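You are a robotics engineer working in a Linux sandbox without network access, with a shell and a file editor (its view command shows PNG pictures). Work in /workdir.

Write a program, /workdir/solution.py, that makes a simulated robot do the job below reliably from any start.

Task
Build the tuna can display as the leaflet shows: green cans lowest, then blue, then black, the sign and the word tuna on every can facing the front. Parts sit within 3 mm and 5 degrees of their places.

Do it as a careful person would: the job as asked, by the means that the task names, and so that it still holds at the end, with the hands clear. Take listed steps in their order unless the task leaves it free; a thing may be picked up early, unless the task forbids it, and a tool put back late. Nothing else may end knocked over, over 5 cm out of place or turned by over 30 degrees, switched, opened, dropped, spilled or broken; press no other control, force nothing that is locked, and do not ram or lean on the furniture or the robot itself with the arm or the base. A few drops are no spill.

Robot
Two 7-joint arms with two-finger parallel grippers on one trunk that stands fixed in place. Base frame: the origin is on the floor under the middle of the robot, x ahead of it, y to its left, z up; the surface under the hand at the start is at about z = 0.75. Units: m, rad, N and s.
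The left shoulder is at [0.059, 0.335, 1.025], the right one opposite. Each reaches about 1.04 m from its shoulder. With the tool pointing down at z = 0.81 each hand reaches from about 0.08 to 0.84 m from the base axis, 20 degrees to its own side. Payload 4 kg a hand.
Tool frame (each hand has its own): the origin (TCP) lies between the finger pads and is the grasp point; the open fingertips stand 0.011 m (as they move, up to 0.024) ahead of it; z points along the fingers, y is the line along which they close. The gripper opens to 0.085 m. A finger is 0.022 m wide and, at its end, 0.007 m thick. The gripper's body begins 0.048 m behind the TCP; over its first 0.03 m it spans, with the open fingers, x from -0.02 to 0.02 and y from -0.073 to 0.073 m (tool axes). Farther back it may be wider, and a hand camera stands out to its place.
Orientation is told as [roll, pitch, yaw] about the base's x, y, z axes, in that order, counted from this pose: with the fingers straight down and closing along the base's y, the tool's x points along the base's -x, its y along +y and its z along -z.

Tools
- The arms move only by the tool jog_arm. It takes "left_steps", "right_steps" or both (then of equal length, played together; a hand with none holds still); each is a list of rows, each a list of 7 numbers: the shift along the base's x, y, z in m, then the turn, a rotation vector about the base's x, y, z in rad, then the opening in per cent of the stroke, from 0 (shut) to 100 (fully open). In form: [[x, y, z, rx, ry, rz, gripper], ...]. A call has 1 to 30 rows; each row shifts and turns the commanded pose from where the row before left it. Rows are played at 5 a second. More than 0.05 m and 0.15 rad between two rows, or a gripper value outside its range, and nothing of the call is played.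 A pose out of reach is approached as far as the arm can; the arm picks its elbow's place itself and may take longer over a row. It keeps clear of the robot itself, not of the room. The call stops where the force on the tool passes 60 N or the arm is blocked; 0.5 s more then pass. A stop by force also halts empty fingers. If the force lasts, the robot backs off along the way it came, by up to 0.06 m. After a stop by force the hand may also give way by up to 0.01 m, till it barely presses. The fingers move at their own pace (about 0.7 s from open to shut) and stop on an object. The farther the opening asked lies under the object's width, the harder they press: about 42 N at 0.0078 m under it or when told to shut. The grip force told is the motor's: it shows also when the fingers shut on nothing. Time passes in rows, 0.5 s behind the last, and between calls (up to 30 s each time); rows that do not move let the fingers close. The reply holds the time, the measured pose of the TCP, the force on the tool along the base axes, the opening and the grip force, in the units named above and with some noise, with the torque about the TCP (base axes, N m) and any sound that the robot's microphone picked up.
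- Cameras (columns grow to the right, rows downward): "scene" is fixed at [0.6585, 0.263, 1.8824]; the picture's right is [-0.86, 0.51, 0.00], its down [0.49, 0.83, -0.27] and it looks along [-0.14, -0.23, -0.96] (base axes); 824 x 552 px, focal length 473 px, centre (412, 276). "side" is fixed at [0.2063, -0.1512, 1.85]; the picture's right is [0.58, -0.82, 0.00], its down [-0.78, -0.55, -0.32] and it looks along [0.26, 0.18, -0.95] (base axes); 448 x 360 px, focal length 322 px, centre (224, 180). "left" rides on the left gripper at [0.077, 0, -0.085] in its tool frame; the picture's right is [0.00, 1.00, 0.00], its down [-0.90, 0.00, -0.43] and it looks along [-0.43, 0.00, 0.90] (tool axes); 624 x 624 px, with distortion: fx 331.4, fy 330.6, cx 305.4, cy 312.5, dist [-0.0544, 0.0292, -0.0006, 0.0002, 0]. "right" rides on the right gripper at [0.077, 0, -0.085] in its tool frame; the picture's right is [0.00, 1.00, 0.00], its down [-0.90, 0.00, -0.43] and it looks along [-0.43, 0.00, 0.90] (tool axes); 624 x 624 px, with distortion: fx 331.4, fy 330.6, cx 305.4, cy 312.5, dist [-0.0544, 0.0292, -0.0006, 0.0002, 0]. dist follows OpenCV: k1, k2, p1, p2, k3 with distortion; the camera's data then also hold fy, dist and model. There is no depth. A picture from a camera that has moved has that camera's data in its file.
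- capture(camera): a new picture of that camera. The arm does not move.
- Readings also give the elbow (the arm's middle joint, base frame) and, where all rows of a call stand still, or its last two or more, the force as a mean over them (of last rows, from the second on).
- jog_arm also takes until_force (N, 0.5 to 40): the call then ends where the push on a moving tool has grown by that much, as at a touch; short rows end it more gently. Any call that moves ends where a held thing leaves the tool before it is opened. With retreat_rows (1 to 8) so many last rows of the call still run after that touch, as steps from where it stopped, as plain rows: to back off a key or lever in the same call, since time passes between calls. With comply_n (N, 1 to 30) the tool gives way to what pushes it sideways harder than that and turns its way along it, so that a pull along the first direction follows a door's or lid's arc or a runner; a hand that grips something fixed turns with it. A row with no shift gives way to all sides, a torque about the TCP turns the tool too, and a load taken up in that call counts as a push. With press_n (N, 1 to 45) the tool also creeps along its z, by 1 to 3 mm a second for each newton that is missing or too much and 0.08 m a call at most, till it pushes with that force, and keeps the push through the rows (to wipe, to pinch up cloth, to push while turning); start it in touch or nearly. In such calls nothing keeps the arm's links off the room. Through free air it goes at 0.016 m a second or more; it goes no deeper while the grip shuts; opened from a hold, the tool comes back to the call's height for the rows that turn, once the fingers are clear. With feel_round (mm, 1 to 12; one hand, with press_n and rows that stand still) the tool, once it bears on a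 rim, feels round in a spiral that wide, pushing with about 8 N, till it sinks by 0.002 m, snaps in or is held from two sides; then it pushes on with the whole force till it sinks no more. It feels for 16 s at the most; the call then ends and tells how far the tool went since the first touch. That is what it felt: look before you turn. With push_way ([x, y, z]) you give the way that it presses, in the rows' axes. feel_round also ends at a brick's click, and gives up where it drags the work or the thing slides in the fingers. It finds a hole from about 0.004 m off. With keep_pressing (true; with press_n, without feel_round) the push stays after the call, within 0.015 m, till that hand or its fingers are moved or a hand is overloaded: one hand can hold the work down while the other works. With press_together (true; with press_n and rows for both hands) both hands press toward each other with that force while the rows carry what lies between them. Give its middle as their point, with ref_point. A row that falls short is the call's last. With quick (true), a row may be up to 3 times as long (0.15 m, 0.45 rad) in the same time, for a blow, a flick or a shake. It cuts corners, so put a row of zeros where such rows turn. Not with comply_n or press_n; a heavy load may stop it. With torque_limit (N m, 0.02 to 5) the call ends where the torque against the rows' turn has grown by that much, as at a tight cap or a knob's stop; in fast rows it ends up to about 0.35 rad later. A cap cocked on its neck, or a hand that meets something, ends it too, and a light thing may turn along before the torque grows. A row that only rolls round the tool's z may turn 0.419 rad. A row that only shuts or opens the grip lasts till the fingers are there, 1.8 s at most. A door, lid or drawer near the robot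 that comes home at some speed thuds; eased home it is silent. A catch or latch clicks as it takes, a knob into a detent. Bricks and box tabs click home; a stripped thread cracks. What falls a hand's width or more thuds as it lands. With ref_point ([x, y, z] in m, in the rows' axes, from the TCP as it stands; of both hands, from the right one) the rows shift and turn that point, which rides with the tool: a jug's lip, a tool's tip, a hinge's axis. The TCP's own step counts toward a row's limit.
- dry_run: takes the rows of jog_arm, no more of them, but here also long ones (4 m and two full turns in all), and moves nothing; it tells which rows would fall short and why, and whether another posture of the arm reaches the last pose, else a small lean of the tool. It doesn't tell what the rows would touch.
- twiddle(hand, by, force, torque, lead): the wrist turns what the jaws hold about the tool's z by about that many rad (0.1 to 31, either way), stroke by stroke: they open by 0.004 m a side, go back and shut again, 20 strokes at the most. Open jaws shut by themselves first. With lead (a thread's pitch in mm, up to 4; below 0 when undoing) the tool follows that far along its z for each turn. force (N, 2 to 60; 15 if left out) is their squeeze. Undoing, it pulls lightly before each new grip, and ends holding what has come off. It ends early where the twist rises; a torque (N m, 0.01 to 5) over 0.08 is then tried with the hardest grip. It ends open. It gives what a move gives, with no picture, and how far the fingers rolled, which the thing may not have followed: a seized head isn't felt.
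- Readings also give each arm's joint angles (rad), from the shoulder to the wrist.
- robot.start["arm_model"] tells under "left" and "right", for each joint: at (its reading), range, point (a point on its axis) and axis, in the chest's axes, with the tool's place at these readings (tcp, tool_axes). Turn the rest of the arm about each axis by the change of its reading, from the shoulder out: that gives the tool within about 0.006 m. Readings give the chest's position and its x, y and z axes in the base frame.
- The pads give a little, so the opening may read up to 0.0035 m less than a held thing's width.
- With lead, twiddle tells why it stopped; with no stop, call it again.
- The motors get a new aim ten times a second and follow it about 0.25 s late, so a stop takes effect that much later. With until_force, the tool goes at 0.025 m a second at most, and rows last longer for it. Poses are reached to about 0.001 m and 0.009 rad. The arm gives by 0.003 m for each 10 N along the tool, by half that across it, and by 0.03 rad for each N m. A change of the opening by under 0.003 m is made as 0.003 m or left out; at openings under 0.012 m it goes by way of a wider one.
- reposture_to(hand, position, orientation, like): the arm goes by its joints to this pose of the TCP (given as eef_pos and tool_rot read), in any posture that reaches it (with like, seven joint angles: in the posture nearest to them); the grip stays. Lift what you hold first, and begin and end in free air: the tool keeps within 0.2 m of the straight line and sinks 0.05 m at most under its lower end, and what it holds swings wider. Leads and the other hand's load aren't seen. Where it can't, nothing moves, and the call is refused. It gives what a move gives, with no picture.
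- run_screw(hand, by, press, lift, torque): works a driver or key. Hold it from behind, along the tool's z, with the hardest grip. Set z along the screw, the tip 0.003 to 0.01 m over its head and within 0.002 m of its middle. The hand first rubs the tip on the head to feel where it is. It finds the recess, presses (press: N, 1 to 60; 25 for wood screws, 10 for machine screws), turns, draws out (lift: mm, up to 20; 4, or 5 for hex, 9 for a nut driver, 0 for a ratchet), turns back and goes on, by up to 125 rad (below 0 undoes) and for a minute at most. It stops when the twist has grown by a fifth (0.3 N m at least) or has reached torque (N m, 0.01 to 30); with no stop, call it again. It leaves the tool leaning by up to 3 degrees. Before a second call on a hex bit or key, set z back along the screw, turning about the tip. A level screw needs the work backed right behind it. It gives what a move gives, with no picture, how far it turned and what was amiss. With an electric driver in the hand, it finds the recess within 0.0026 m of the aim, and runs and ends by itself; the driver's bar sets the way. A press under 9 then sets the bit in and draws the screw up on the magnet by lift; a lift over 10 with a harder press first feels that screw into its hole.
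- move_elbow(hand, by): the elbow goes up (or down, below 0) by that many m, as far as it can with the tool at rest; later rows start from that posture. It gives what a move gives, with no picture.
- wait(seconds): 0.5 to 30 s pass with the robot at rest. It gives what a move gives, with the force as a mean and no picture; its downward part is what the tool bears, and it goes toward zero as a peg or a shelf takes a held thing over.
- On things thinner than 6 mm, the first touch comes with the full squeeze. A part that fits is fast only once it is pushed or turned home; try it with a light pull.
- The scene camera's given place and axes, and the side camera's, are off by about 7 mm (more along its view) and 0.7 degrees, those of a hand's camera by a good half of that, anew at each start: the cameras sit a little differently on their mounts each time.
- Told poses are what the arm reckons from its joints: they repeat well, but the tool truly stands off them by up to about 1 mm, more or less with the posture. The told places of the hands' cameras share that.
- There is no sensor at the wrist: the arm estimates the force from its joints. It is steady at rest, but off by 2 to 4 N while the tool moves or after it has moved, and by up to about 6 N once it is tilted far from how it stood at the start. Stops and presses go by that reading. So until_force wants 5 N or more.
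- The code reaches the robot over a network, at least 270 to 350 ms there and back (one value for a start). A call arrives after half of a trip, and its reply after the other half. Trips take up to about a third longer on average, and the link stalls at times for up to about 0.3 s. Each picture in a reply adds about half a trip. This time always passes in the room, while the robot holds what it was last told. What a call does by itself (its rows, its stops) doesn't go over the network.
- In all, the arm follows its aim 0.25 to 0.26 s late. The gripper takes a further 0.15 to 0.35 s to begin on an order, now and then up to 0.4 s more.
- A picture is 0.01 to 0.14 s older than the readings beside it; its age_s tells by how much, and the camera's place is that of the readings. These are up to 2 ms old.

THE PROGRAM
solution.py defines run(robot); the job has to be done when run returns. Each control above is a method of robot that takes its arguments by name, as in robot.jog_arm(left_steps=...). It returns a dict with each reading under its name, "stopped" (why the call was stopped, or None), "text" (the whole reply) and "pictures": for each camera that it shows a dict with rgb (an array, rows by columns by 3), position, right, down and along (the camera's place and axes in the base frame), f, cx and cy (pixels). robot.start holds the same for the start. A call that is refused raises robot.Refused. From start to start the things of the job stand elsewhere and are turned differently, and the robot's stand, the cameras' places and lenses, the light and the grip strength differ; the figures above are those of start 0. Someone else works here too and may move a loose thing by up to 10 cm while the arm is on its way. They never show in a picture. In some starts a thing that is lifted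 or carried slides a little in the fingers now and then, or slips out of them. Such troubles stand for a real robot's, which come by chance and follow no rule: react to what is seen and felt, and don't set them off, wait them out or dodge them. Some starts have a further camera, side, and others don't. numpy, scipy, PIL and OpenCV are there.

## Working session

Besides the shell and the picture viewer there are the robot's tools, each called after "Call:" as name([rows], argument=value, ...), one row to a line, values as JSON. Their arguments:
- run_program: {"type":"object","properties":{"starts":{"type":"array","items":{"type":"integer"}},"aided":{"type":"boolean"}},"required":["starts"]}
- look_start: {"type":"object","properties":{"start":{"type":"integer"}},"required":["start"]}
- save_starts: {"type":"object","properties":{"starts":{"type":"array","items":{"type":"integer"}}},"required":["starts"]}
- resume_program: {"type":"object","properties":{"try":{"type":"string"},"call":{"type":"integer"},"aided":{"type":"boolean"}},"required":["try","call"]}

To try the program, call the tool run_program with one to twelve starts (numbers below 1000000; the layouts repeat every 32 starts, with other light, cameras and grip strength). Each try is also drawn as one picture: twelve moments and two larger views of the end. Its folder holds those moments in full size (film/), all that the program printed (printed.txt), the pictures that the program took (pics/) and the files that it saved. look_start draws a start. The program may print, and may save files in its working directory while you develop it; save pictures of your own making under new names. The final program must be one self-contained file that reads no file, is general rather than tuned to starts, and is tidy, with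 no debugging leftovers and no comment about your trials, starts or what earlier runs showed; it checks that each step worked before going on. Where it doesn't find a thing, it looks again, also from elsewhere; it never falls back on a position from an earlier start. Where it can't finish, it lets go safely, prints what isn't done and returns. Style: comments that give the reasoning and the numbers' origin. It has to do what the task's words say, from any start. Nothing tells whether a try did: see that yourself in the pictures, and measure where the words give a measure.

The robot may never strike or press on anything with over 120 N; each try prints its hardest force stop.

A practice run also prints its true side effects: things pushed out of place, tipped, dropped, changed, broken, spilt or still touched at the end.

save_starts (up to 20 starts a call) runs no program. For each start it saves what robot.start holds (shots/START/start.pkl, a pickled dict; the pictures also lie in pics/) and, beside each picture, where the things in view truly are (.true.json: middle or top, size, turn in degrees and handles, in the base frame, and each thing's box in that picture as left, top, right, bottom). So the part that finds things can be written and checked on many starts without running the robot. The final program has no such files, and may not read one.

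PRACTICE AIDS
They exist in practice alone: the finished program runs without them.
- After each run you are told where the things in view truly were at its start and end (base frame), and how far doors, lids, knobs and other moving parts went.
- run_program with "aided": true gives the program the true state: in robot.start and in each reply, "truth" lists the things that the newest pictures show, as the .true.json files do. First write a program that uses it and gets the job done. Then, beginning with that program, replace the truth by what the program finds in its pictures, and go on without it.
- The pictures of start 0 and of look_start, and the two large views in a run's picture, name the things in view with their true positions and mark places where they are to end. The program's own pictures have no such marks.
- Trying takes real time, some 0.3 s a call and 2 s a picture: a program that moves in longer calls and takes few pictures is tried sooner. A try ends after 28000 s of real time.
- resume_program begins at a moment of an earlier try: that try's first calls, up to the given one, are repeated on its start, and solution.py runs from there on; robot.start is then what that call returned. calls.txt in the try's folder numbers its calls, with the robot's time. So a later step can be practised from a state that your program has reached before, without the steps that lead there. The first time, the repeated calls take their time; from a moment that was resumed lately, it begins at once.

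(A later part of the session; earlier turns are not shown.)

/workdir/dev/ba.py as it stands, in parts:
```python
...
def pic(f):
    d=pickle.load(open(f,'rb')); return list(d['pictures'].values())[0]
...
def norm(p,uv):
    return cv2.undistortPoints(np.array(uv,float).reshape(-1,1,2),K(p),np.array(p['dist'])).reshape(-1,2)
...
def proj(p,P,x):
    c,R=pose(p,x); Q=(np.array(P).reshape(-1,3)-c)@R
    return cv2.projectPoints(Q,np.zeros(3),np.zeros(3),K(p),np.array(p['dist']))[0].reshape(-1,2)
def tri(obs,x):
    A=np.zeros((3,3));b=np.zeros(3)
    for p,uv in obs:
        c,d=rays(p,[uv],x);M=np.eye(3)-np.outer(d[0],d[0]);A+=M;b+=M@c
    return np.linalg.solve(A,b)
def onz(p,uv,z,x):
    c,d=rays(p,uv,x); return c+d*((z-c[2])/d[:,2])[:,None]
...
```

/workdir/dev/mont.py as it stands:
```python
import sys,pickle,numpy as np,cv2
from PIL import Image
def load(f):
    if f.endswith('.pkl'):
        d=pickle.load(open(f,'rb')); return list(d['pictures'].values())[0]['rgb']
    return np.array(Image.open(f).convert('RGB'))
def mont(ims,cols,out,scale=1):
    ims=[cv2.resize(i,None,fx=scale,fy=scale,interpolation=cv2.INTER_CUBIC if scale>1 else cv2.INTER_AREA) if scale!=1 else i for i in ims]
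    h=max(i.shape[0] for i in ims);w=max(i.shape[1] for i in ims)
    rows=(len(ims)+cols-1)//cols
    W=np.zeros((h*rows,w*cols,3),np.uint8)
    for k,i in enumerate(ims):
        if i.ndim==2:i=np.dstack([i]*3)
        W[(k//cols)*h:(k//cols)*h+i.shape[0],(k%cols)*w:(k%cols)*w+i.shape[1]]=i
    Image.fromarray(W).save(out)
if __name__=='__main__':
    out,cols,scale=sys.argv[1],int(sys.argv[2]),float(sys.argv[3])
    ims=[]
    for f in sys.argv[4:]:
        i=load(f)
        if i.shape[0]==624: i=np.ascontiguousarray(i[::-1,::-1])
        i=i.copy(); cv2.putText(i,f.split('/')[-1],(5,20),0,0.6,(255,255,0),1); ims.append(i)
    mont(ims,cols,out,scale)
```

View /workdir/dev/m1.png

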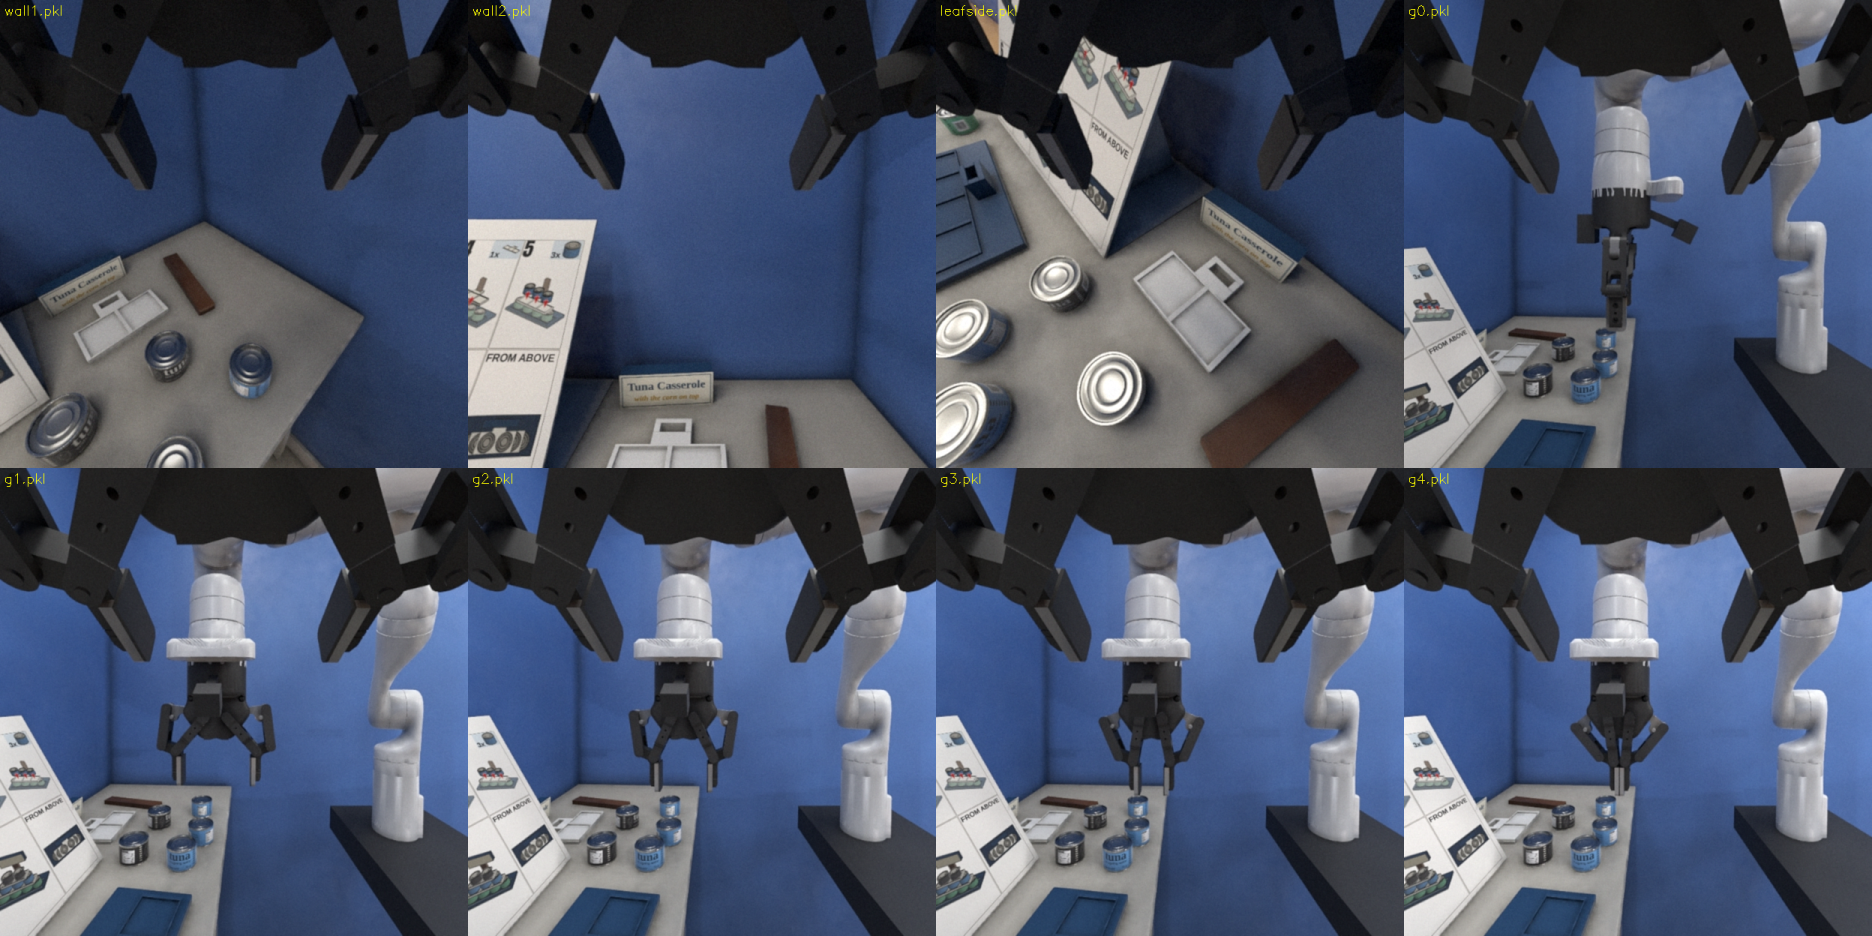

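```bash
cd /workdir; cat > dev/rect.py <<'E'
from ba import *
from mont import mont
X0=np.array([0.58,-0.72,-5.19,0.77,-1.59,-2.51])/1000
def rect(p,o,u,v,ur,vr,s,x=X0,grid=10,gamma=1,gain=1,lines=True):
    """ur,vr in mm; s px per mm; v up"""
    us=np.arange(ur[0],ur[1],1/s);vs=np.arange(vr[1],vr[0],-1/s)
    U,V=np.meshgrid(us,vs);P=np.array(o)+(U[...,None]*np.array(u)+V[...,None]*np.array(v))/1000
    m=proj(p,P,x).reshape(*U.shape,2).astype(np.float32)
    im=cv2.remap(p['rgb'],m,None,cv2.INTER_CUBIC)
    im=(255*np.clip(gain*(im/255.)**gamma,0,1)).astype(np.uint8)
    if grid:
        ov=im.copy()
        for g in range(int(np.ceil(ur[0]/grid))*grid,ur[1],grid):
            c=int(round((g-ur[0])*s));cv2.line(ov,(c,0),(c,im.shape[0] if lines else 8),(255,255,0),1)
            if g%(2*grid)==0:cv2.putText(im,str(g),(c+1,20),0,0.35,(255,0,0));cv2.putText(ov,str(g),(c+1,20),0,0.35,(255,0,0))
        for g in range(int(np.ceil(vr[0]/grid))*grid,vr[1],grid):
            c=int(round((vr[1]-g)*s));cv2.line(ov,(0,c),(im.shape[1] if lines else 8,c),(255,255,0),1)
            if g%(2*grid)==0:cv2.putText(im,str(g),(9,c+3),0,0.35,(255,0,0));cv2.putText(ov,str(g),(9,c+3),0,0.35,(255,0,0))
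        im=cv2.addWeighted(im,0.75,ov,0.25,0)
    return im
E
cd dev; python3 - <<'E'
from rect import *
R='../runs/003_start0/'
o=[0.449,-0.08,0.949]
ims=[rect(pic(R+f'g{i}.pkl'),o,[-1,0,0],[0,0,1],(-100,120),(-40,240),2.2,x=np.zeros(6),gamma=0.5) for i in (0,1,2,3)]
mont(ims,4,'m1.png')
p=pic(R+'wall1.pkl')
f=lambda x,y:[623-x/0.75,623-y/0.75]
print('corner',onz(p,[f(204,222),f(363,318)],0.75,X0))
p2=pic(R+'wall2.pkl'); a0=pic('../runs/002_start0/a0.pkl'); a3=pic('../runs/002_start0/a3.pkl');a6=pic('../runs/002_start0/a6.pkl')
print('leaf top right',tri([(p2,f(596-468,220)),(a0,[623-1001/2,623-429/2]),(a3,[623-(1674-1248),623-159])],X0))
print('leaf bot right',tri([(a6,[623-(1697-1248),623-(1044-624)]),(a0,[623-1057/2,623-992/2]),(a3,[623-(1689-1248),623-548])],X0))
E
```

```text
corner [[ 0.86260377 -0.59023272  0.75      ]
 [ 0.45124701 -0.58867843  0.75      ]]
leaf top right [ 0.81800461 -0.20012948  1.01476927]
leaf bot right [ 0.66931416 -0.19974567  0.75512717]
```

View /workdir/dev/m1.png

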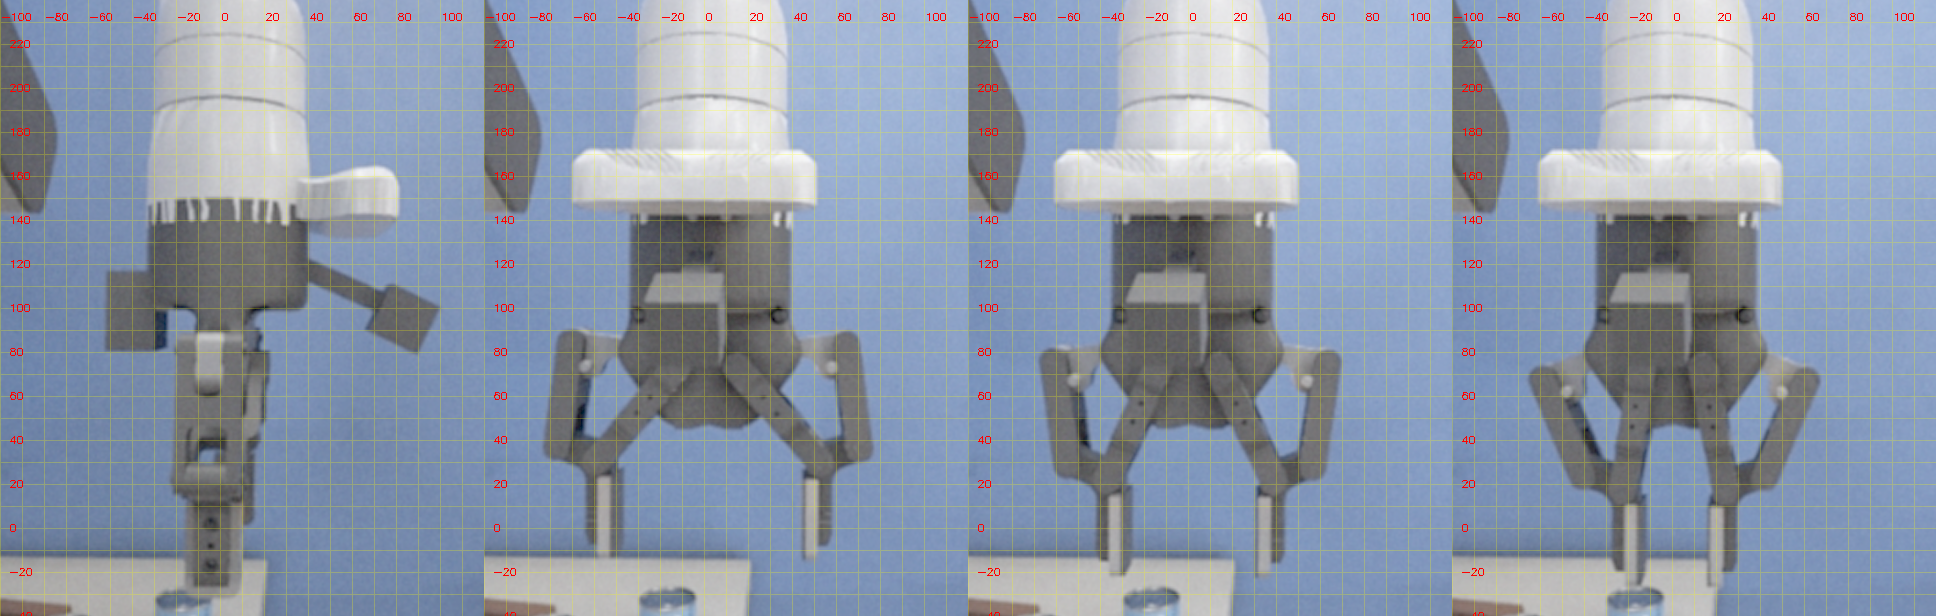

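```bash
cd /workdir
cd dev; python3 - <<'E'
from rect import *
R='../runs/002_start0/';Q='../runs/003_start0/'
b1,b2,a5=pic(R+'base1.pkl'),pic(R+'base2.pkl'),pic(R+'a5.pkl')
f=lambda x,y:[623-x%624,623-y%624]
print('plate corner',tri([(b2,f(723,243)),(a5,f(703,1083))],X0),tri([(b2,f(1192,282)),(a5,f(1207,1127)),(b1,f(519,254))],X0))
print('socket',tri([(b2,f(901,237)),(a5,f(885,1072)),(b1,f(287,215))],X0))
a=np.radians(-6);u=[np.sin(a),-np.cos(a),0];v=[np.cos(a),np.sin(a),0]
ims=[rect(b1,[0.558,0.018,0.769],u,v,(-145,145),(-70,70),5,gamma=0.7,gain=1.5,lines=False)]
mont(ims,1,'m1.png')
ims=[rect(p,[0.558,0.018,0.794],u,v,(-35,35),(5,65),8,gamma=0.6,gain=1.7,lines=False) for p in (pic(Q+'r09.pkl'),b2,pic(Q+'r04.pkl'))]
ims+=[rect(pic(R+n+'.pkl'),[0.729,-0.31,0.759],[0,-1,0],[1,0,0],(-35,35),(-5,55),8,gain=1.4,lines=False) for n in('shelf1','sign1')]
ims+=[rect(pic(R+'shelf1.pkl'),[0.718,-0.433,0.762],[np.sin(np.radians(-11)),-np.cos(np.radians(11)),0],[np.cos(np.radians(11)),-np.sin(np.radians(11)),0],(-35,35),(-100,-40),8,gain=1.4,lines=False)]
mont(ims,3,'m2.png')
E
```

```text
plate corner [0.62851854 0.14665714 0.76132607] [ 0.60097766 -0.12059888  0.76301853]
socket [0.60658421 0.03658636 0.79395022]
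```

View /workdir/dev/m1.png

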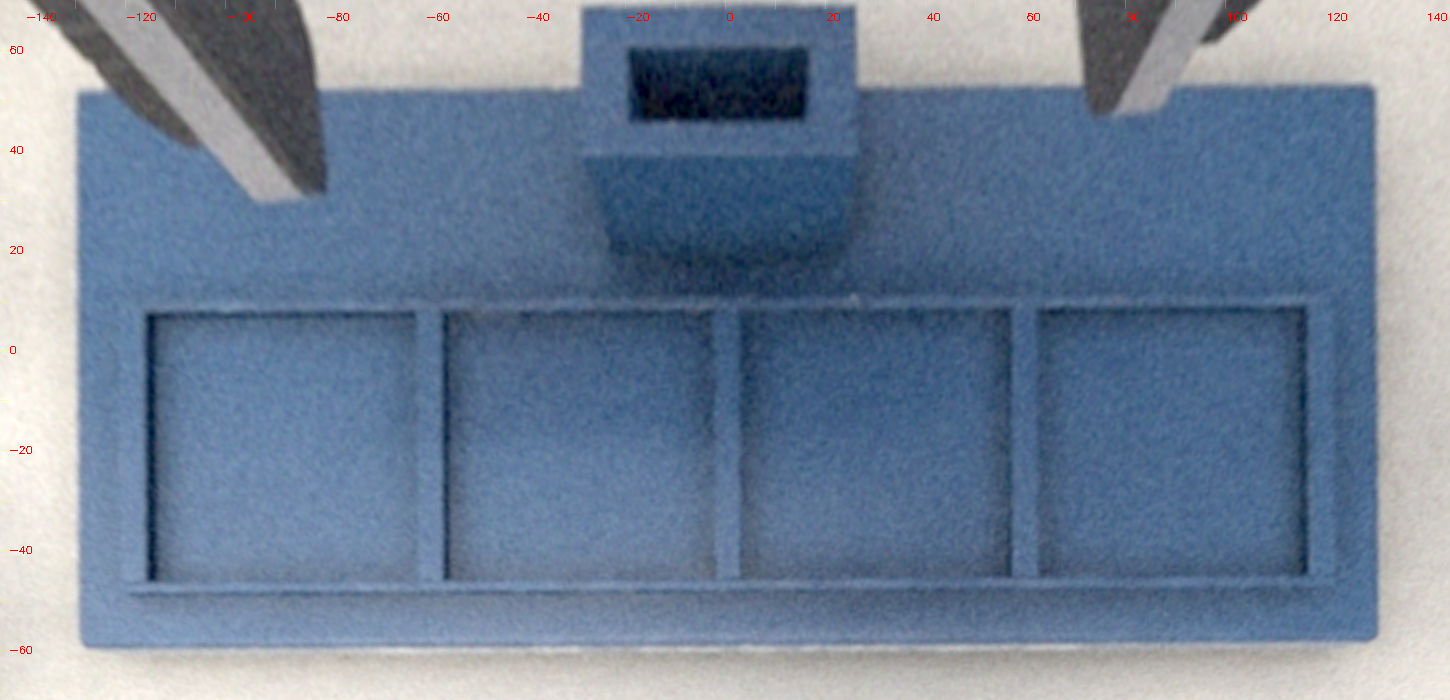

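View /workdir/dev/m2.png

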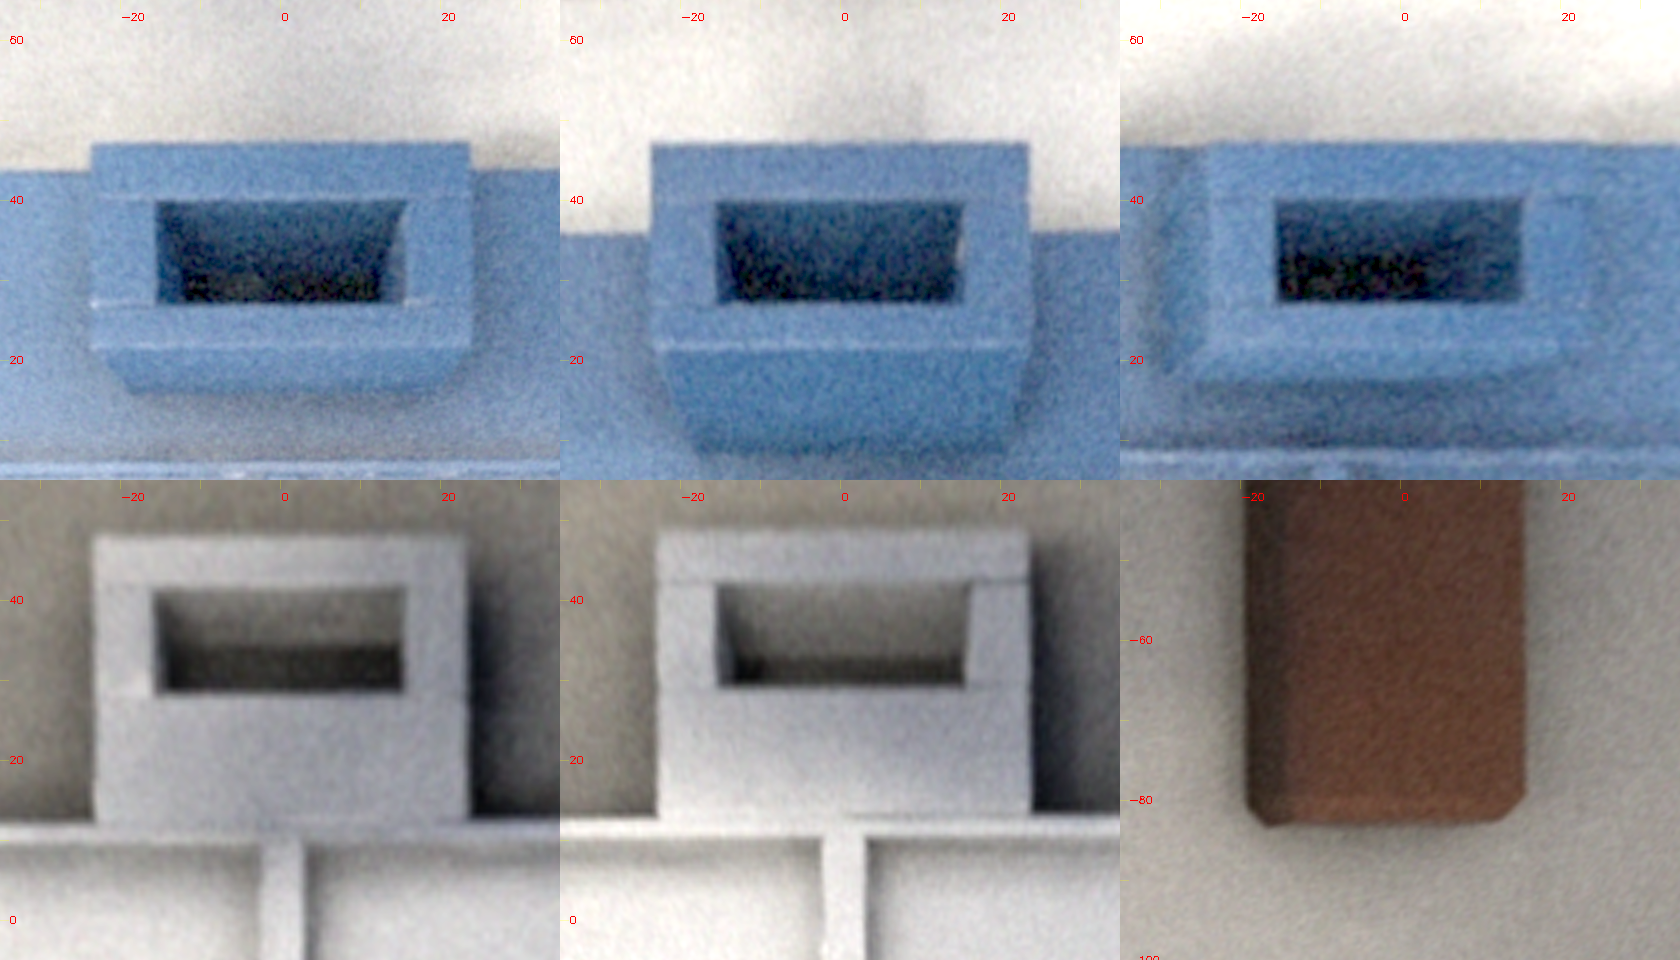

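```bash
cd /workdir; cat > dev/emu.py <<'E'
import numpy as np, pickle, re
from scipy.spatial.transform import Rotation as Rot
from explib import ori
d=pickle.load(open('/workdir/shots/0/start.pkl','rb'));M=d['arm_model']['right']
ch=np.array(d['chest position'])
pt=np.array(M['point'])+ch;ax=np.array(M['axis']);ax/=np.linalg.norm(ax,axis=1)[:,None];at=np.array(M['at']);rg=np.array(M['range'])
def fk(q):
    R=np.eye(3);t=np.zeros(3);P=[];A=[]
    Rs=Rot.from_rotvec(ax*(q-at)[:,None]).as_matrix()
    for i in range(7):
        P.append(R@pt[i]+t);A.append(R@ax[i]);t=t+R@(pt[i]-Rs[i]@pt[i]);R=R@Rs[i]
    return R@(np.array(M['tcp'])+ch)+t,R@np.array(M['tool_axes']).T,np.array(P),np.array(A)
def track(q,p1,R1,W):
    p0,R0,_,_=fk(q);rv=Rot.from_matrix(R1@R0.T).as_rotvec();q=q.copy()
    for s in np.linspace(0,1,40)[1:]:
        for it in range(3):
            p,R,P,A=fk(q);e=np.r_[p0+s*(p1-p0)-p,Rot.from_matrix(Rot.from_rotvec(rv*s).as_matrix()@R0@R.T).as_rotvec()]
            J=np.r_[np.cross(A,p-P).T,A.T]*W
            q=np.clip(q+W*(J.T@np.linalg.solve(J@J.T+1e-5*np.eye(6),e)),rg[:,0],rg[:,1])
    return q
np.set_printoptions(precision=3,suppress=True,linewidth=200)
for f in('002','003'):
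    Q=[np.array(eval(re.search(r'(\[[^\]]*\]) (F|el) ',l).group(1))) for l in open(f'/workdir/runs/{f}_start0/printed.txt') if l.startswith('right t ')]
    for a,b in zip(Q,Q[1:19]):
        p,R,P,_=fk(b);print(p,b,track(a,p,R,np.ones(7))-b)
print(fk(np.zeros(7)))
E
cd dev; python3 emu.py
```

```text
[0.64  0.13  0.988] [ 0.586  0.885 -0.691  1.105  1.288  1.152  1.669] [ 0.002 -0.002  0.006  0.    -0.004 -0.003  0.001]
[0.639 0.01  0.99 ] [ 0.316  0.7   -0.728  1.489  1.316  0.965  1.581] [ 0.006 -0.004  0.013  0.    -0.008 -0.007  0.002]
[ 0.64  -0.109  0.99 ] [ 0.044  0.55  -0.724  1.744  1.332  0.738  1.607] [-0.01   0.006 -0.018 -0.     0.009  0.01  -0.004]
[0.61  0.13  0.898] [ 0.611  0.948 -0.646  1.3    1.422  1.061  1.395] [ 0.006 -0.004  0.013  0.    -0.009 -0.008  0.001]
[0.61  0.011 0.899] [ 0.391  0.78  -0.635  1.67   1.529  0.888  1.248] [ 0. -0.  0.  0. -0. -0.  0.]
[ 0.61  -0.11   0.899] [ 0.148  0.649 -0.611  1.936  1.702  0.702  1.143] [ 0.002 -0.001  0.003  0.    -0.    -0.002 -0.   ]
[ 0.55 -0.    0.95] [ 0.209  0.93  -0.983  1.042  0.733  1.489  2.124] [ 0.01  -0.013  0.039  0.001 -0.032 -0.013  0.016]
[0.55  0.018 0.859] [ 0.239  1.033 -0.92   1.134  0.785  1.314  2.058] [-0.004  0.005 -0.013 -0.     0.012  0.006 -0.006]
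[0.59  0.017 0.829] [ 0.258  1.127 -0.89   0.991  0.808  1.33   2.147] [-0.001  0.001 -0.004 -0.     0.004  0.002 -0.002]
[0.55  0.017 0.92 ] [ 0.365  1.199 -0.942  0.471  0.611  1.894  2.351] [-0.002  0.003 -0.017 -0.     0.015  0.002 -0.004]
[ 0.549 -0.301  0.919] [-0.511  0.78  -1.033  1.524  0.693  1.237  2.519] [-0.014  0.02  -0.04  -0.001  0.031  0.018 -0.024]
[ 0.499 -0.27   0.839] [-0.363  0.599 -0.771  2.321  1.927  0.541  1.107] [ 0.051 -0.028  0.076  0.002  0.026 -0.049 -0.037]
[ 0.599 -0.331  0.839] [-0.613  0.85  -0.988  1.834  1.216  0.738  2.145] [ 0.067 -0.07   0.14   0.002 -0.115 -0.103  0.074]
[ 0.72  -0.321  0.85 ] [-0.271  1.185 -0.988  0.805  0.888  1.466  2.759] [-0.004  0.006 -0.02  -0.     0.019  0.007 -0.006]
[ 0.75  -0.322  0.849] [-0.435  1.026 -0.941  1.367  1.182  0.834  2.36 ] [ 0.005 -0.007  0.016  0.    -0.015 -0.01   0.006]
[ 0.72 -0.43  0.87] [-0.412  1.175 -0.99   0.74   0.887  1.51   2.953] [-0.003  0.006 -0.021 -0.     0.019  0.007 -0.005]
[0.559 0.001 0.899] [ 0.271  0.759 -0.548  1.351  0.424  0.967  3.054] [ 0.026 -0.012  0.052  0.001 -0.046 -0.011  0.   ]
[0.559 0.    0.9  ] [ 0.602  0.794 -0.14   1.161  0.291  1.189  1.553] [ 0.041 -0.005  0.084  0.002 -0.065 -0.01   0.041]
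[ 0.559 -0.     0.9  ] [ 0.572  0.805 -0.021  1.114  0.016  1.223  0.979] [-0.008  0.001 -0.016 -0.     0.013  0.    -0.008]
[ 0.56  -0.001  0.86 ] [ 0.569  0.846 -0.024  1.166  0.021  1.129  0.979] [ 0.002 -0.     0.004  0.    -0.003 -0.     0.002]
[0.538 0.    0.9  ] [ 0.661  0.653  0.133  1.433 -0.155  0.899  0.311] [ 0.007  0.     0.013  0.    -0.01   0.001  0.008]
[ 0.54 -0.    0.87] [ 0.901  0.731  0.428  1.445 -0.241  0.876 -0.433] [-0.007 -0.002 -0.013 -0.     0.012 -0.002 -0.009]
[0.558 0.001 0.899] [ 0.564  0.805 -0.042  1.119  0.031  1.216  0.969] [ 0.011 -0.001  0.024  0.001 -0.018 -0.     0.012]
[0.598 0.017 0.829] [ 0.724  0.789 -0.019  1.578  0.805  0.51   1.749] [-0.005  0.    -0.009 -0.     0.01   0.004 -0.007]
[0.629 0.017 0.829] [ 0.405  1.098 -0.435  0.801  0.4    1.304  2.423] [ 0.002 -0.001  0.008  0.    -0.007 -0.001  0.003]
[0.498 0.018 0.83 ] [1.194 0.712 0.398 1.899 0.874 0.291 1.395] [-0.091 -0.016 -0.136 -0.004  0.177  0.068 -0.148]
[ 0.499 -0.1    1.   ] [0.7   0.234 0.028 1.895 0.527 0.654 2.103] [ 0.03  -0.001  0.036  0.001 -0.015 -0.005  0.013]
[ 0.499 -0.351  1.049] [0.471 0.122 0.239 1.861 0.52  0.939 1.855] [ 0.037  0.     0.042  0.001 -0.007 -0.003  0.007]
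[ 0.599 -0.35   1.049] [-0.543  0.194 -0.536  2.255  3.025  0.333  0.208] [ 0.184 -0.022  0.213  0.008  0.029  0.    -0.153]
[ 0.699 -0.3    0.948] [-0.031  0.787 -0.028  1.004  3.021 -1.243  0.922] [-0.023  0.002 -0.053 -0.001  0.033  0.002 -0.023]
[ 0.449 -0.081  0.95 ] [ 0.979  0.487  0.611  1.62   2.843 -1.124 -0.295] [-0.272 -0.04  -0.413 -0.01   0.207  0.035 -0.192]
[ 0.448 -0.08   0.949] [ 1.204  0.604  1.019  1.62   2.606 -1.229 -1.642] [-0.003 -0.002 -0.006 -0.     0.004  0.002 -0.004]
[ 0.449 -0.081  0.949] [ 1.201  0.606  1.019  1.618  2.606 -1.229 -1.642] [ 0.  0.  0.  0. -0. -0.  0.]
[ 0.449 -0.081  0.949] [ 1.201  0.606  1.019  1.618  2.606 -1.229 -1.642] [-0.  0. -0.  0.  0.  0.  0.]
(array([ 0.06 , -0.329,  2.069]), array([[-1., -0.,  0.],
       [ 0., -1.,  0.],
       [ 0.,  0.,  1.]]), array([[ 0.06 , -0.33 ,  0.896],
       [ 0.06 , -0.336,  1.025],
       [ 0.06 , -0.342,  1.235],
       [ 0.06 , -0.335,  1.446],
       [ 0.06 , -0.329,  1.654],
       [ 0.06 , -0.329,  1.76 ],
       [ 0.06 , -0.329,  1.927]]), array([[ 0.,  0.,  1.],
       [ 0.,  1.,  0.],
       [-0., -0., -1.],
       [ 0.,  1., -0.],
       [-0.,  0., -1.],
       [ 0.,  1., -0.],
       [-0., -0., -1.]]))
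```

```bash
cd /workdir/dev; python3 - <<'E'
import pickle,numpy as np
from explib import *
np.set_printoptions(precision=2,suppress=True,linewidth=200)
for s in range(8):
    d=pickle.load(open(f'../shots/{s}/start.pkl','rb'));o=[]
    for h in('left','right'):
        p=d['pictures'][h];R=Rot.from_euler('xyz',d[h+'_tool_rot']).as_matrix()@R0
        C=np.array([p['right'],p['down'],p['along']]).T
        o+=[1000*R.T@(p['position']-d[h+'_eef_pos']),Rot.from_matrix(R.T@C).as_euler('xyz',degrees=True),p['cx'],p['fy']]
    print(s,*o,d['right_elbow'],d['right_joint angles'][6],d['left_joint angles'][6])
E
python3 - <<'E'
import sys; sys.path.insert(0,'/workdir/dev')
from mont import *
ims=[np.ascontiguousarray(load(f'/workdir/shots/{s}/pics/000_{h}.png')[::-1,::-1]) for s in (4,9,10,12,13) for h in('left','right')]
mont(ims[0::2]+ims[1::2],5,'/workdir/dev/m1.png',0.6)
E
```

```text
0 [ 77.   -0.7 -84.4] [-25.43  -0.03  90.06] 305.4 330.6 [ 77.03   0.   -84.35] [-25.44  -0.02  90.03] 305.4 330.6 [0.2469, -0.434, 1.3881] 2.48 2.758
1 [ 76.73  -0.55 -84.45] [-25.5   -0.06  90.01] 305.4 330.6 [ 77.   -0.3 -84.2] [-25.58  -0.04  89.98] 305.4 330.6 [0.2898, -0.3091, 1.377] 2.48 2.698
2 [ 77.6   -0.49 -84.2 ] [-25.52  -0.11  89.92] 305.4 330.6 [ 76.97   0.2  -84.15] [-25.49  -0.04  89.94] 305.4 330.6 [0.1889, -0.3468, 1.4249] 2.494 2.702
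3 [ 76.6  -0.3 -84.3] [-25.53  -0.06  89.94] 305.4 330.6 [ 76.93  -0.33 -84.15] [-25.5   -0.1   89.97] 305.4 330.6 [0.203, -0.525, 1.369] 2.443 2.435
4 [ 75.9    0.45 -84.5 ] [-25.44  -0.07  90.07] 305.4 330.6 [ 76.5   0.  -84.1] [-25.5   -0.08  90.02] 305.4 330.6 [0.242, -0.4279, 1.3919] 2.51 2.601
5 [ 76.2   0.3 -84.3] [-25.48   0.05  90.03] 305.4 330.6 [ 76.4   -0.25 -83.9 ] [-25.52   0.07  90.08] 305.4 330.6 [0.182, -0.3722, 1.4249] 2.487 2.534
6 [ 77.   -0.7 -84.4] [-25.44   0.03  90.1 ] 305.4 330.6 [ 77.2   -0.35 -84.3 ] [-25.5    0.07  90.15] 305.4 330.6 [0.2649, -0.3901, 1.388] 2.494 2.578
7 [ 76.3   -0.45 -84.4 ] [-25.47   0.03  90.08] 305.4 330.6 [ 76.63  -0.32 -84.35] [-25.44   0.02  90.01] 305.4 330.6 [0.1591, -0.3682, 1.4319] 2.564 2.419
```

View /workdir/dev/m1.png

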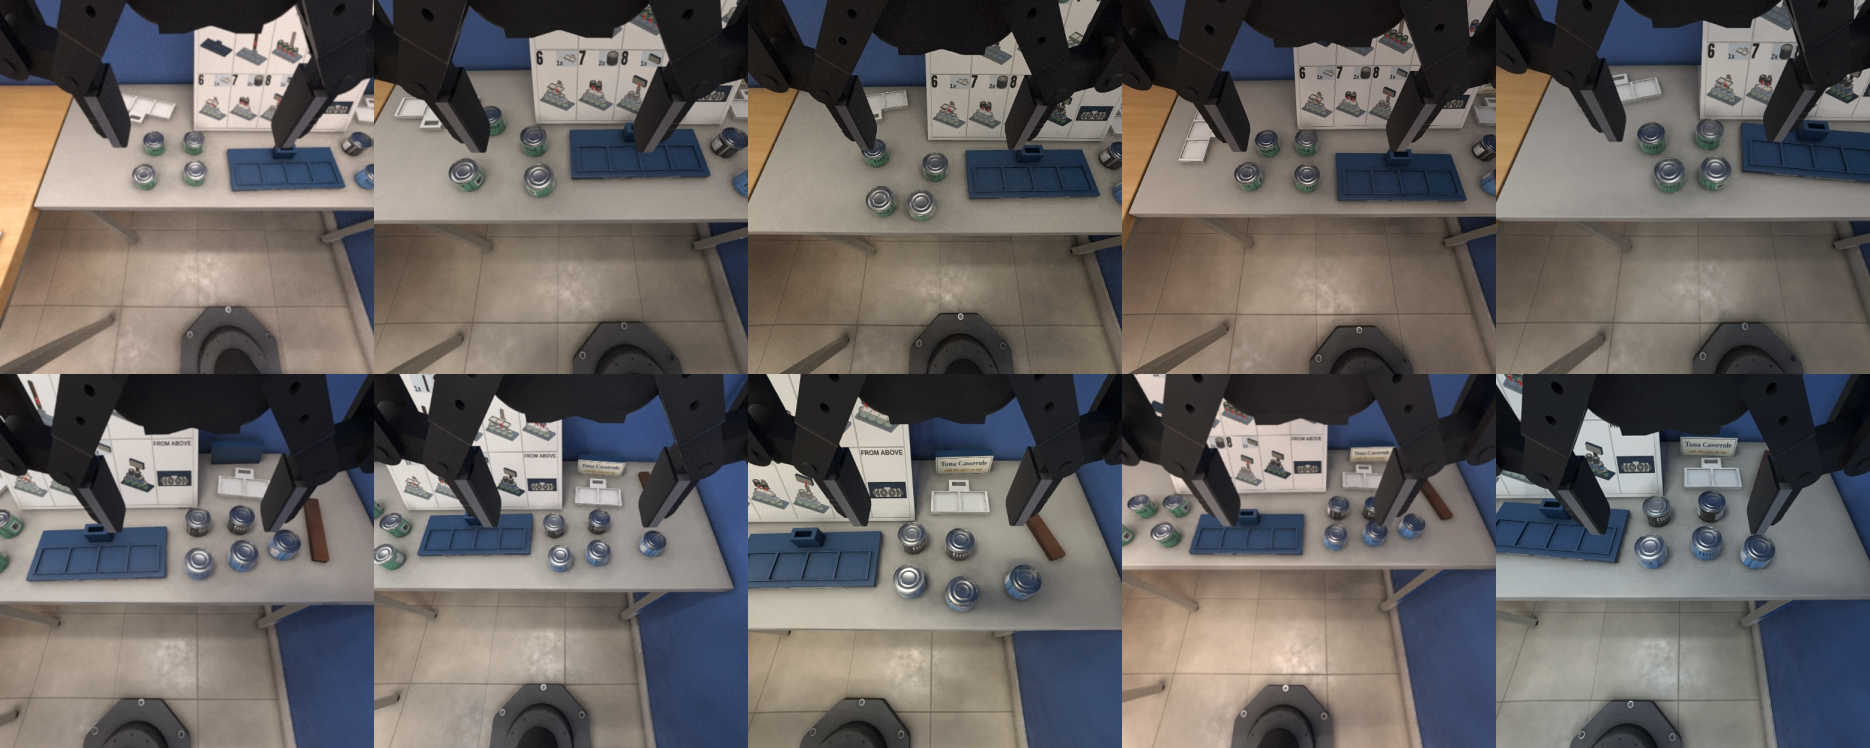

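```bash
mkdir -p /workdir/src; cd /workdir/src; cat > a_geo.py <<'E'
"""Builds the tuna can display: post, green cans, long shelf, blue cans, short shelf,
black cans, sign, in the leaflet's order.

The fits leave less than a millimetre of play, so both hand cameras are calibrated first.
Every part is found by fitting the edges of its shape to pictures: on the table, again in
the fingers together with its place, and a last time after it has been let go. A part that
cannot go to its place with one grip is first set down nearer and turned.

Poses are 4 x 4 matrices in the base frame, in metres; angles are in degrees. A part's own
x points to its back, y to the left and z up, so at yaw 0 it faces the robot.
"""
import functools
import itertools
from dataclasses import dataclass, replace

import cv2
import numpy as np
from scipy import fft, ndimage, optimize
from scipy.spatial.transform import Rotation

MM = 0.001


# ---------------------------------------------------------------------------- poses

def shift(x=0.0, y=0.0, z=0.0):
    pose = np.eye(4)
    pose[:3, 3] = x, y, z
    return pose


def rotate(vector):
    """The pose for a rotation vector in rad."""
    pose = np.eye(4)
    pose[:3, :3] = cv2.Rodrigues(np.array(vector, float))[0]
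    return pose


def turn(axis, degrees):
    return rotate(np.eye(3)["xyz".index(axis)] * np.radians(degrees))


def inv(pose):
    return np.linalg.inv(pose)


def apply(pose, points):
    return np.asarray(points) @ pose[:3, :3].T + pose[:3, 3]


def origin(pose):
    return pose[:3, 3].copy()


def wrap(degrees):
    return (degrees + 180.0) % 360.0 - 180.0


def yaw_of(pose):
    return np.degrees(np.arctan2(-pose[0, 1], pose[1, 1]))


def tilt_of(pose):
    return np.degrees(np.arccos(np.clip(pose[2, 2], -1, 1)))


def rotation_between(a, b):
    return Rotation.from_matrix(b[:3, :3] @ a[:3, :3].T).as_rotvec()


def distance(a, b):
    return np.linalg.norm(origin(a) - origin(b))


def angle(a, b):
    return np.degrees(np.linalg.norm(rotation_between(a, b)))


def unit(vectors):
    return vectors / (np.linalg.norm(vectors, axis=-1, keepdims=True) + 1e-12)


def tool_pose(x, y, z, yaw=0.0, lean=0.0, roll=0.0):
    """Fingers down. Yaw 0 has the camera toward the robot; the hand leans to the camera's side."""
    down = np.diag([-1.0, 1.0, -1.0, 1.0])
    return shift(x, y, z) @ turn("z", yaw) @ turn("y", -lean) @ turn("x", roll) @ down


def spin_between(a, b):
    """The share of the rotation from a to b that is about the vertical."""
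    _, _, z, w = Rotation.from_matrix(b[:3, :3] @ a[:3, :3].T).as_quat()
    return wrap(2 * np.degrees(np.arctan2(z, w)))


def line(a, b, step=0.03, spin=None):
    """Poses from a to b, one for each row of jog_arm. The turn about the vertical is kept
    apart from the rest: a held part stays level, and spin can go the long way round."""
    spin = spin_between(a, b) if spin is None else spin
    rest = rotation_between(a, turn("z", -spin) @ b)
    swept = np.radians(abs(spin)) + np.linalg.norm(rest)
    rows = int(np.ceil(max(distance(a, b) / step, swept / 0.14, 1)))  # a row may turn 0.15 rad
    centred = shift(*-origin(a)) @ a
    return [shift(*((1 - s) * origin(a) + s * origin(b)))
            @ turn("z", s * spin) @ rotate(s * rest) @ centred
            for s in np.arange(1, rows + 1) / rows]


# ---------------------------------------------------------------------------- shapes

class Boxes:
    """A solid made of boxes (x0, x1, y0, y1, z0, z1), given in mm."""

    def __init__(self, *boxes, spacing=3):
        corners = np.sort(np.array(boxes, float).reshape(-1, 3, 2), axis=2) * MM
        self.low, self.high = corners[..., 0], corners[..., 1]
        self.spacing = spacing * MM

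    def distance(self, points):
        beyond = np.maximum(self.low[:, None] - points, points - self.high[:, None])
        outside = np.linalg.norm(np.maximum(beyond, 0), axis=2)
        return (outside + np.minimum(beyond.max(axis=2), 0)).min(axis=0)

    def hides(self, points, eye, grow):
        """For each point, whether the solid, grown by that much, is in the way to the eye."""
        ray = eye - points + 1e-12
        a = (self.low[:, None] - grow - points) / ray
        b = (self.high[:, None] + grow - points) / ray
        enter, leave = np.minimum(a, b).max(axis=2), np.maximum(a, b).min(axis=2)
        return (np.maximum(enter, 0) < np.minimum(leave, 1)).any(axis=0)

    @functools.cached_property
    def skin(self):
        """Points on the surface, closer together than the thinnest part is thick."""
        points = []
        for low, high in zip(self.low, self.high):
            ticks = [np.linspace(a, b, int((b - a) / 0.009) + 2) for a, b in zip(low, high)]
            grid = np.stack(np.meshgrid(*ticks), axis=-1).reshape(-1, 3)
            points.append(grid[((grid == low) | (grid == high)).any(axis=1)])
        return np.concatenate(points)

    @functools.cached_property
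    def ridges(self):
        """Points on the convex edges, the edges' directions, and their two faces' normals."""
        rows = []
        for (low, high), along in itertools.product(zip(self.low, self.high), range(3)):
            i, j = (along + 1) % 3, (along + 2) % 3
            count = int((high[along] - low[along]) / self.spacing)
            for si, sj in itertools.product((-1, 1), repeat=2):
                a, b = si * np.eye(3)[i], sj * np.eye(3)[j]
                for s in np.arange(1, count) / max(count, 1):
                    point = np.where(a + b > 0, high, low)
                    point[along] += s * (high[along] - low[along])
                    rows.append((point, np.eye(3)[along], a, b))
        points, ways, a, b = np.array(rows).transpose(1, 0, 2)
        free = np.all([self.distance(points + 0.2 * MM * probe) > 0
                       for probe in (a + b, a - b, b - a)], axis=0)
        return points[free], ways[free], a[free], b[free]

    def edges(self, eye):
        """The edge points that the eye sees, and the edges' directions."""
        points, ways, a, b = self.ridges
        seen = ~self.hides(points + 0.05 * MM * (a + b), eye, 0)
        return points[seen], ways[seen]


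class Cylinder:
    """A solid round the z axis, given in mm."""

    def __init__(self, radius, bottom, top):
        self.radius, self.bottom, self.top = radius * MM, bottom * MM, top * MM

    def distance(self, points):
        side = np.hypot(points[:, 0], points[:, 1]) - self.radius
        ends = np.maximum(self.bottom - points[:, 2], points[:, 2] - self.top)
        return (np.hypot(np.maximum(side, 0), np.maximum(ends, 0))
                + np.minimum(np.maximum(side, ends), 0))

    def hides(self, points, eye, grow):
        ray = eye - points + 1e-12
        a, b = (ray[:, :2] ** 2).sum(axis=1), (ray * points)[:, :2].sum(axis=1)
        c = (points[:, :2] ** 2).sum(axis=1) - (self.radius + grow) ** 2
        root = np.sqrt(np.maximum(b * b - a * c, 0))
        ends = (np.array([[self.bottom - grow], [self.top + grow]]) - points[:, 2]) / ray[:, 2]
        enter = np.maximum((-b - root) / a, ends.min(axis=0))
        leave = np.minimum((-b + root) / a, ends.max(axis=0))
        return np.maximum(enter, 0) < np.minimum(leave, 1)

    def wall(self, radians, heights):
        radians, heights = np.broadcast_arrays(radians, heights)
        return np.stack([self.radius * np.cos(radians), self.radius * np.sin(radians), heights], -1)

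    @functools.cached_property
    def skin(self):
        heights = np.linspace(self.bottom, self.top, int((self.top - self.bottom) / 0.02) + 2)
        return self.wall(np.radians(np.arange(0, 360, 15)), heights[:, None]).reshape(-1, 3)


@dataclass(eq=False)
class Thing:
    kind: str
    shape: object
    pose: np.ndarray

    def at(self, pose):
        return replace(self, pose=pose)

    def distance(self, points):
        return self.shape.distance(apply(inv(self.pose), points))

    def hides(self, points, eye, grow=1.5 * MM):
        back = inv(self.pose)
        return self.shape.hides(apply(back, points), apply(back, eye), grow)

    @property
    def skin(self):
        return apply(self.pose, self.shape.skin)


def clearance(points, things):
    return min((thing.distance(points).min() for thing in things), default=1.0)


# ---------------------------------------------------------------------------- the hand

def tip_ahead(opening):
    """How far the fingertips stand ahead of the TCP. They swing on links 57 mm long, which
    gives the 11 mm (open) to 24 mm (shut) of the gripper's description."""
    return np.sqrt(0.0572 ** 2 - (opening / 2 - 0.005) ** 2) - 0.0322


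@functools.lru_cache(maxsize=None)
def hand_pieces(opening_mm):
    """The hand in its tool frame, in mm, as measured in pictures from the other hand."""
    pad, tip = opening_mm / 2, tip_ahead(opening_mm * MM) / MM

    def link(y0, z0, y1, z1, half_width):
        pose = shift(0, y0 * MM, z0 * MM) @ turn("x", np.degrees(np.arctan2(z1 - z0, y1 - y0)))
        return Boxes((-half_width, half_width, 0, np.hypot(y1 - y0, z1 - z0), -6, 6)), pose

    finger = [(Boxes((-11, 11, pad, pad + 7, tip - 38, tip),
                     (-9, 9, pad + 7, pad + 12, tip - 42, tip - 5),
                     (-14, 14, pad + 5, pad + 28, tip - 53, tip - 40)), np.eye(4)),
              link(pad + 9, tip - 40, 13, -75, 20),
              link(pad + 24, tip - 41, 59, tip - 98, 14)]
    pieces = [(shape, turn("z", side) @ pose) for side in (0, 180) for shape, pose in finger]
    body = Boxes((-16, 16, -22, 22, -60, -47),       # palm
                 (-18, 18, -55, 55, -100, -60),
                 (-56, -30, -18, 18, -118, -80),     # box opposite the camera
                 (35, 72, -46, 46, -166, -134))      # housing at the wrist
    pieces += [(body, np.eye(4)), (Cylinder(39, -240, -98), np.eye(4)),
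               (Cylinder(52, -355, -240), np.eye(4))]
    return [Thing("hand", shape, pose) for shape, pose in pieces]


# The hand camera in the tool frame, as described; its case is a 26 mm cube behind the lens.
CAMERA_MOUNT = shift(0.077, 0, -0.0845) @ turn("z", 90) @ turn("x", -25.5)
CAMERA_CASE = Thing("hand", Boxes((-13, 13, -13, 13, -27, 0)), CAMERA_MOUNT)
FULL_OPENING = 0.085


@functools.lru_cache(maxsize=None)
def hand_skin(opening_mm):
    return np.concatenate([piece.skin for piece in hand_pieces(opening_mm) + [CAMERA_CASE]])


E
cd ..; cat src/a_geo.py > solution.py; cat >> solution.py <<'E'
import pickle
class A:
    def __init__(s,robot,n): s.r=robot;s.n=n;s.read(robot.start)
    def read(s,r):
        s.last=r; s.tool=shift(*r[s.n+'_eef_pos']); s.tool[:3,:3]=Rotation.from_euler('xyz',r[s.n+'_tool_rot']).as_matrix()@np.diag([-1.,1,-1])
    def go(s,b,spin=None):
        P=[s.tool]+line(s.tool,b,spin=spin)+[b,b]
        rows=[[*map(float,origin(q)-origin(p)),*map(float,rotation_between(p,q)),100] for p,q in zip(P,P[1:])]
        for i in range(0,len(rows),30): s.read(s.r.jog_arm(**{s.n+'_steps':rows[i:i+30]}))
        if s.last['stopped'] or distance(s.tool,b)>0.004: print('!!',s.n,origin(b),s.last['stopped'],distance(s.tool,b))
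    def snap(s,tag):
        s.read(s.r.wait(seconds=0.5))
        r=s.r.capture(camera=s.n)
        LOG.append(dict(tag=tag,hand=s.n,pic=r['pictures'][s.n],truth=r['truth'],tool=s.tool,q=s.last[s.n+'_joint angles'],opening=s.last[s.n+'_opening']))
        return r
LOG=[]
def run(robot):
    L=A(robot,'left');R=A(robot,'right')
    for a in (L,R): a.read(robot.move_elbow(hand=a.n,by=0.1))
    for a,sg in ((L,1),(R,-1)):
        a.go(tool_pose(0.47,sg*0.28,1.08,0,20)); r=a.snap('room')
    lf=[t for t in r['truth'] if t['name']=='leaflet'] or [t for t in LOG[0]['truth'] if t['name']=='leaflet']
    wx,wy=lf[0]['centre'][0]+0.0965,lf[0]['centre'][1]
    for a,sg in ((L,1),(R,-1)):
        for x,y,z,yaw,lean in ((-.30,.10,.98,-10,25),(-.30,-.02,.90,15,25),(-.29,.04,.92,55,15),(-.29,.06,.90,100,0),(-.30,.03,.93,150,-20),(-.32,.08,.89,10,5)):
            a.go(tool_pose(wx+x,wy+sg*y,z,sg*yaw,lean)); a.snap('cal')
        for x,y,z,yaw,lean in ((-.29,.27,1.0,10,5),(-.27,.40,.98,20,5),(-.20,.36,.96,15,15)):
            a.go(tool_pose(wx+x,wy+sg*y,z,sg*yaw,lean)); r=a.snap('survey')
        cans=[t for t in LOG[-3]['truth'] if t['name'].endswith(' can') and sg*(t['centre'][1]-wy)>0]
        for k,t in enumerate(cans):
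            x,y,_=t['centre']
            a.go(tool_pose(x,y,0.875,sg*(15+(k%2)*(0 if x>wx-.22 else 70)),12)); a.snap('can')
        a.go(tool_pose(0.42,sg*0.33,1.05,sg*20,0))
    pickle.dump(LOG,open('log.pkl','wb'))
E
df -h /workdir | tail -1
```

```text
/dev/vda        252G  1.6G   80G   2% /
```

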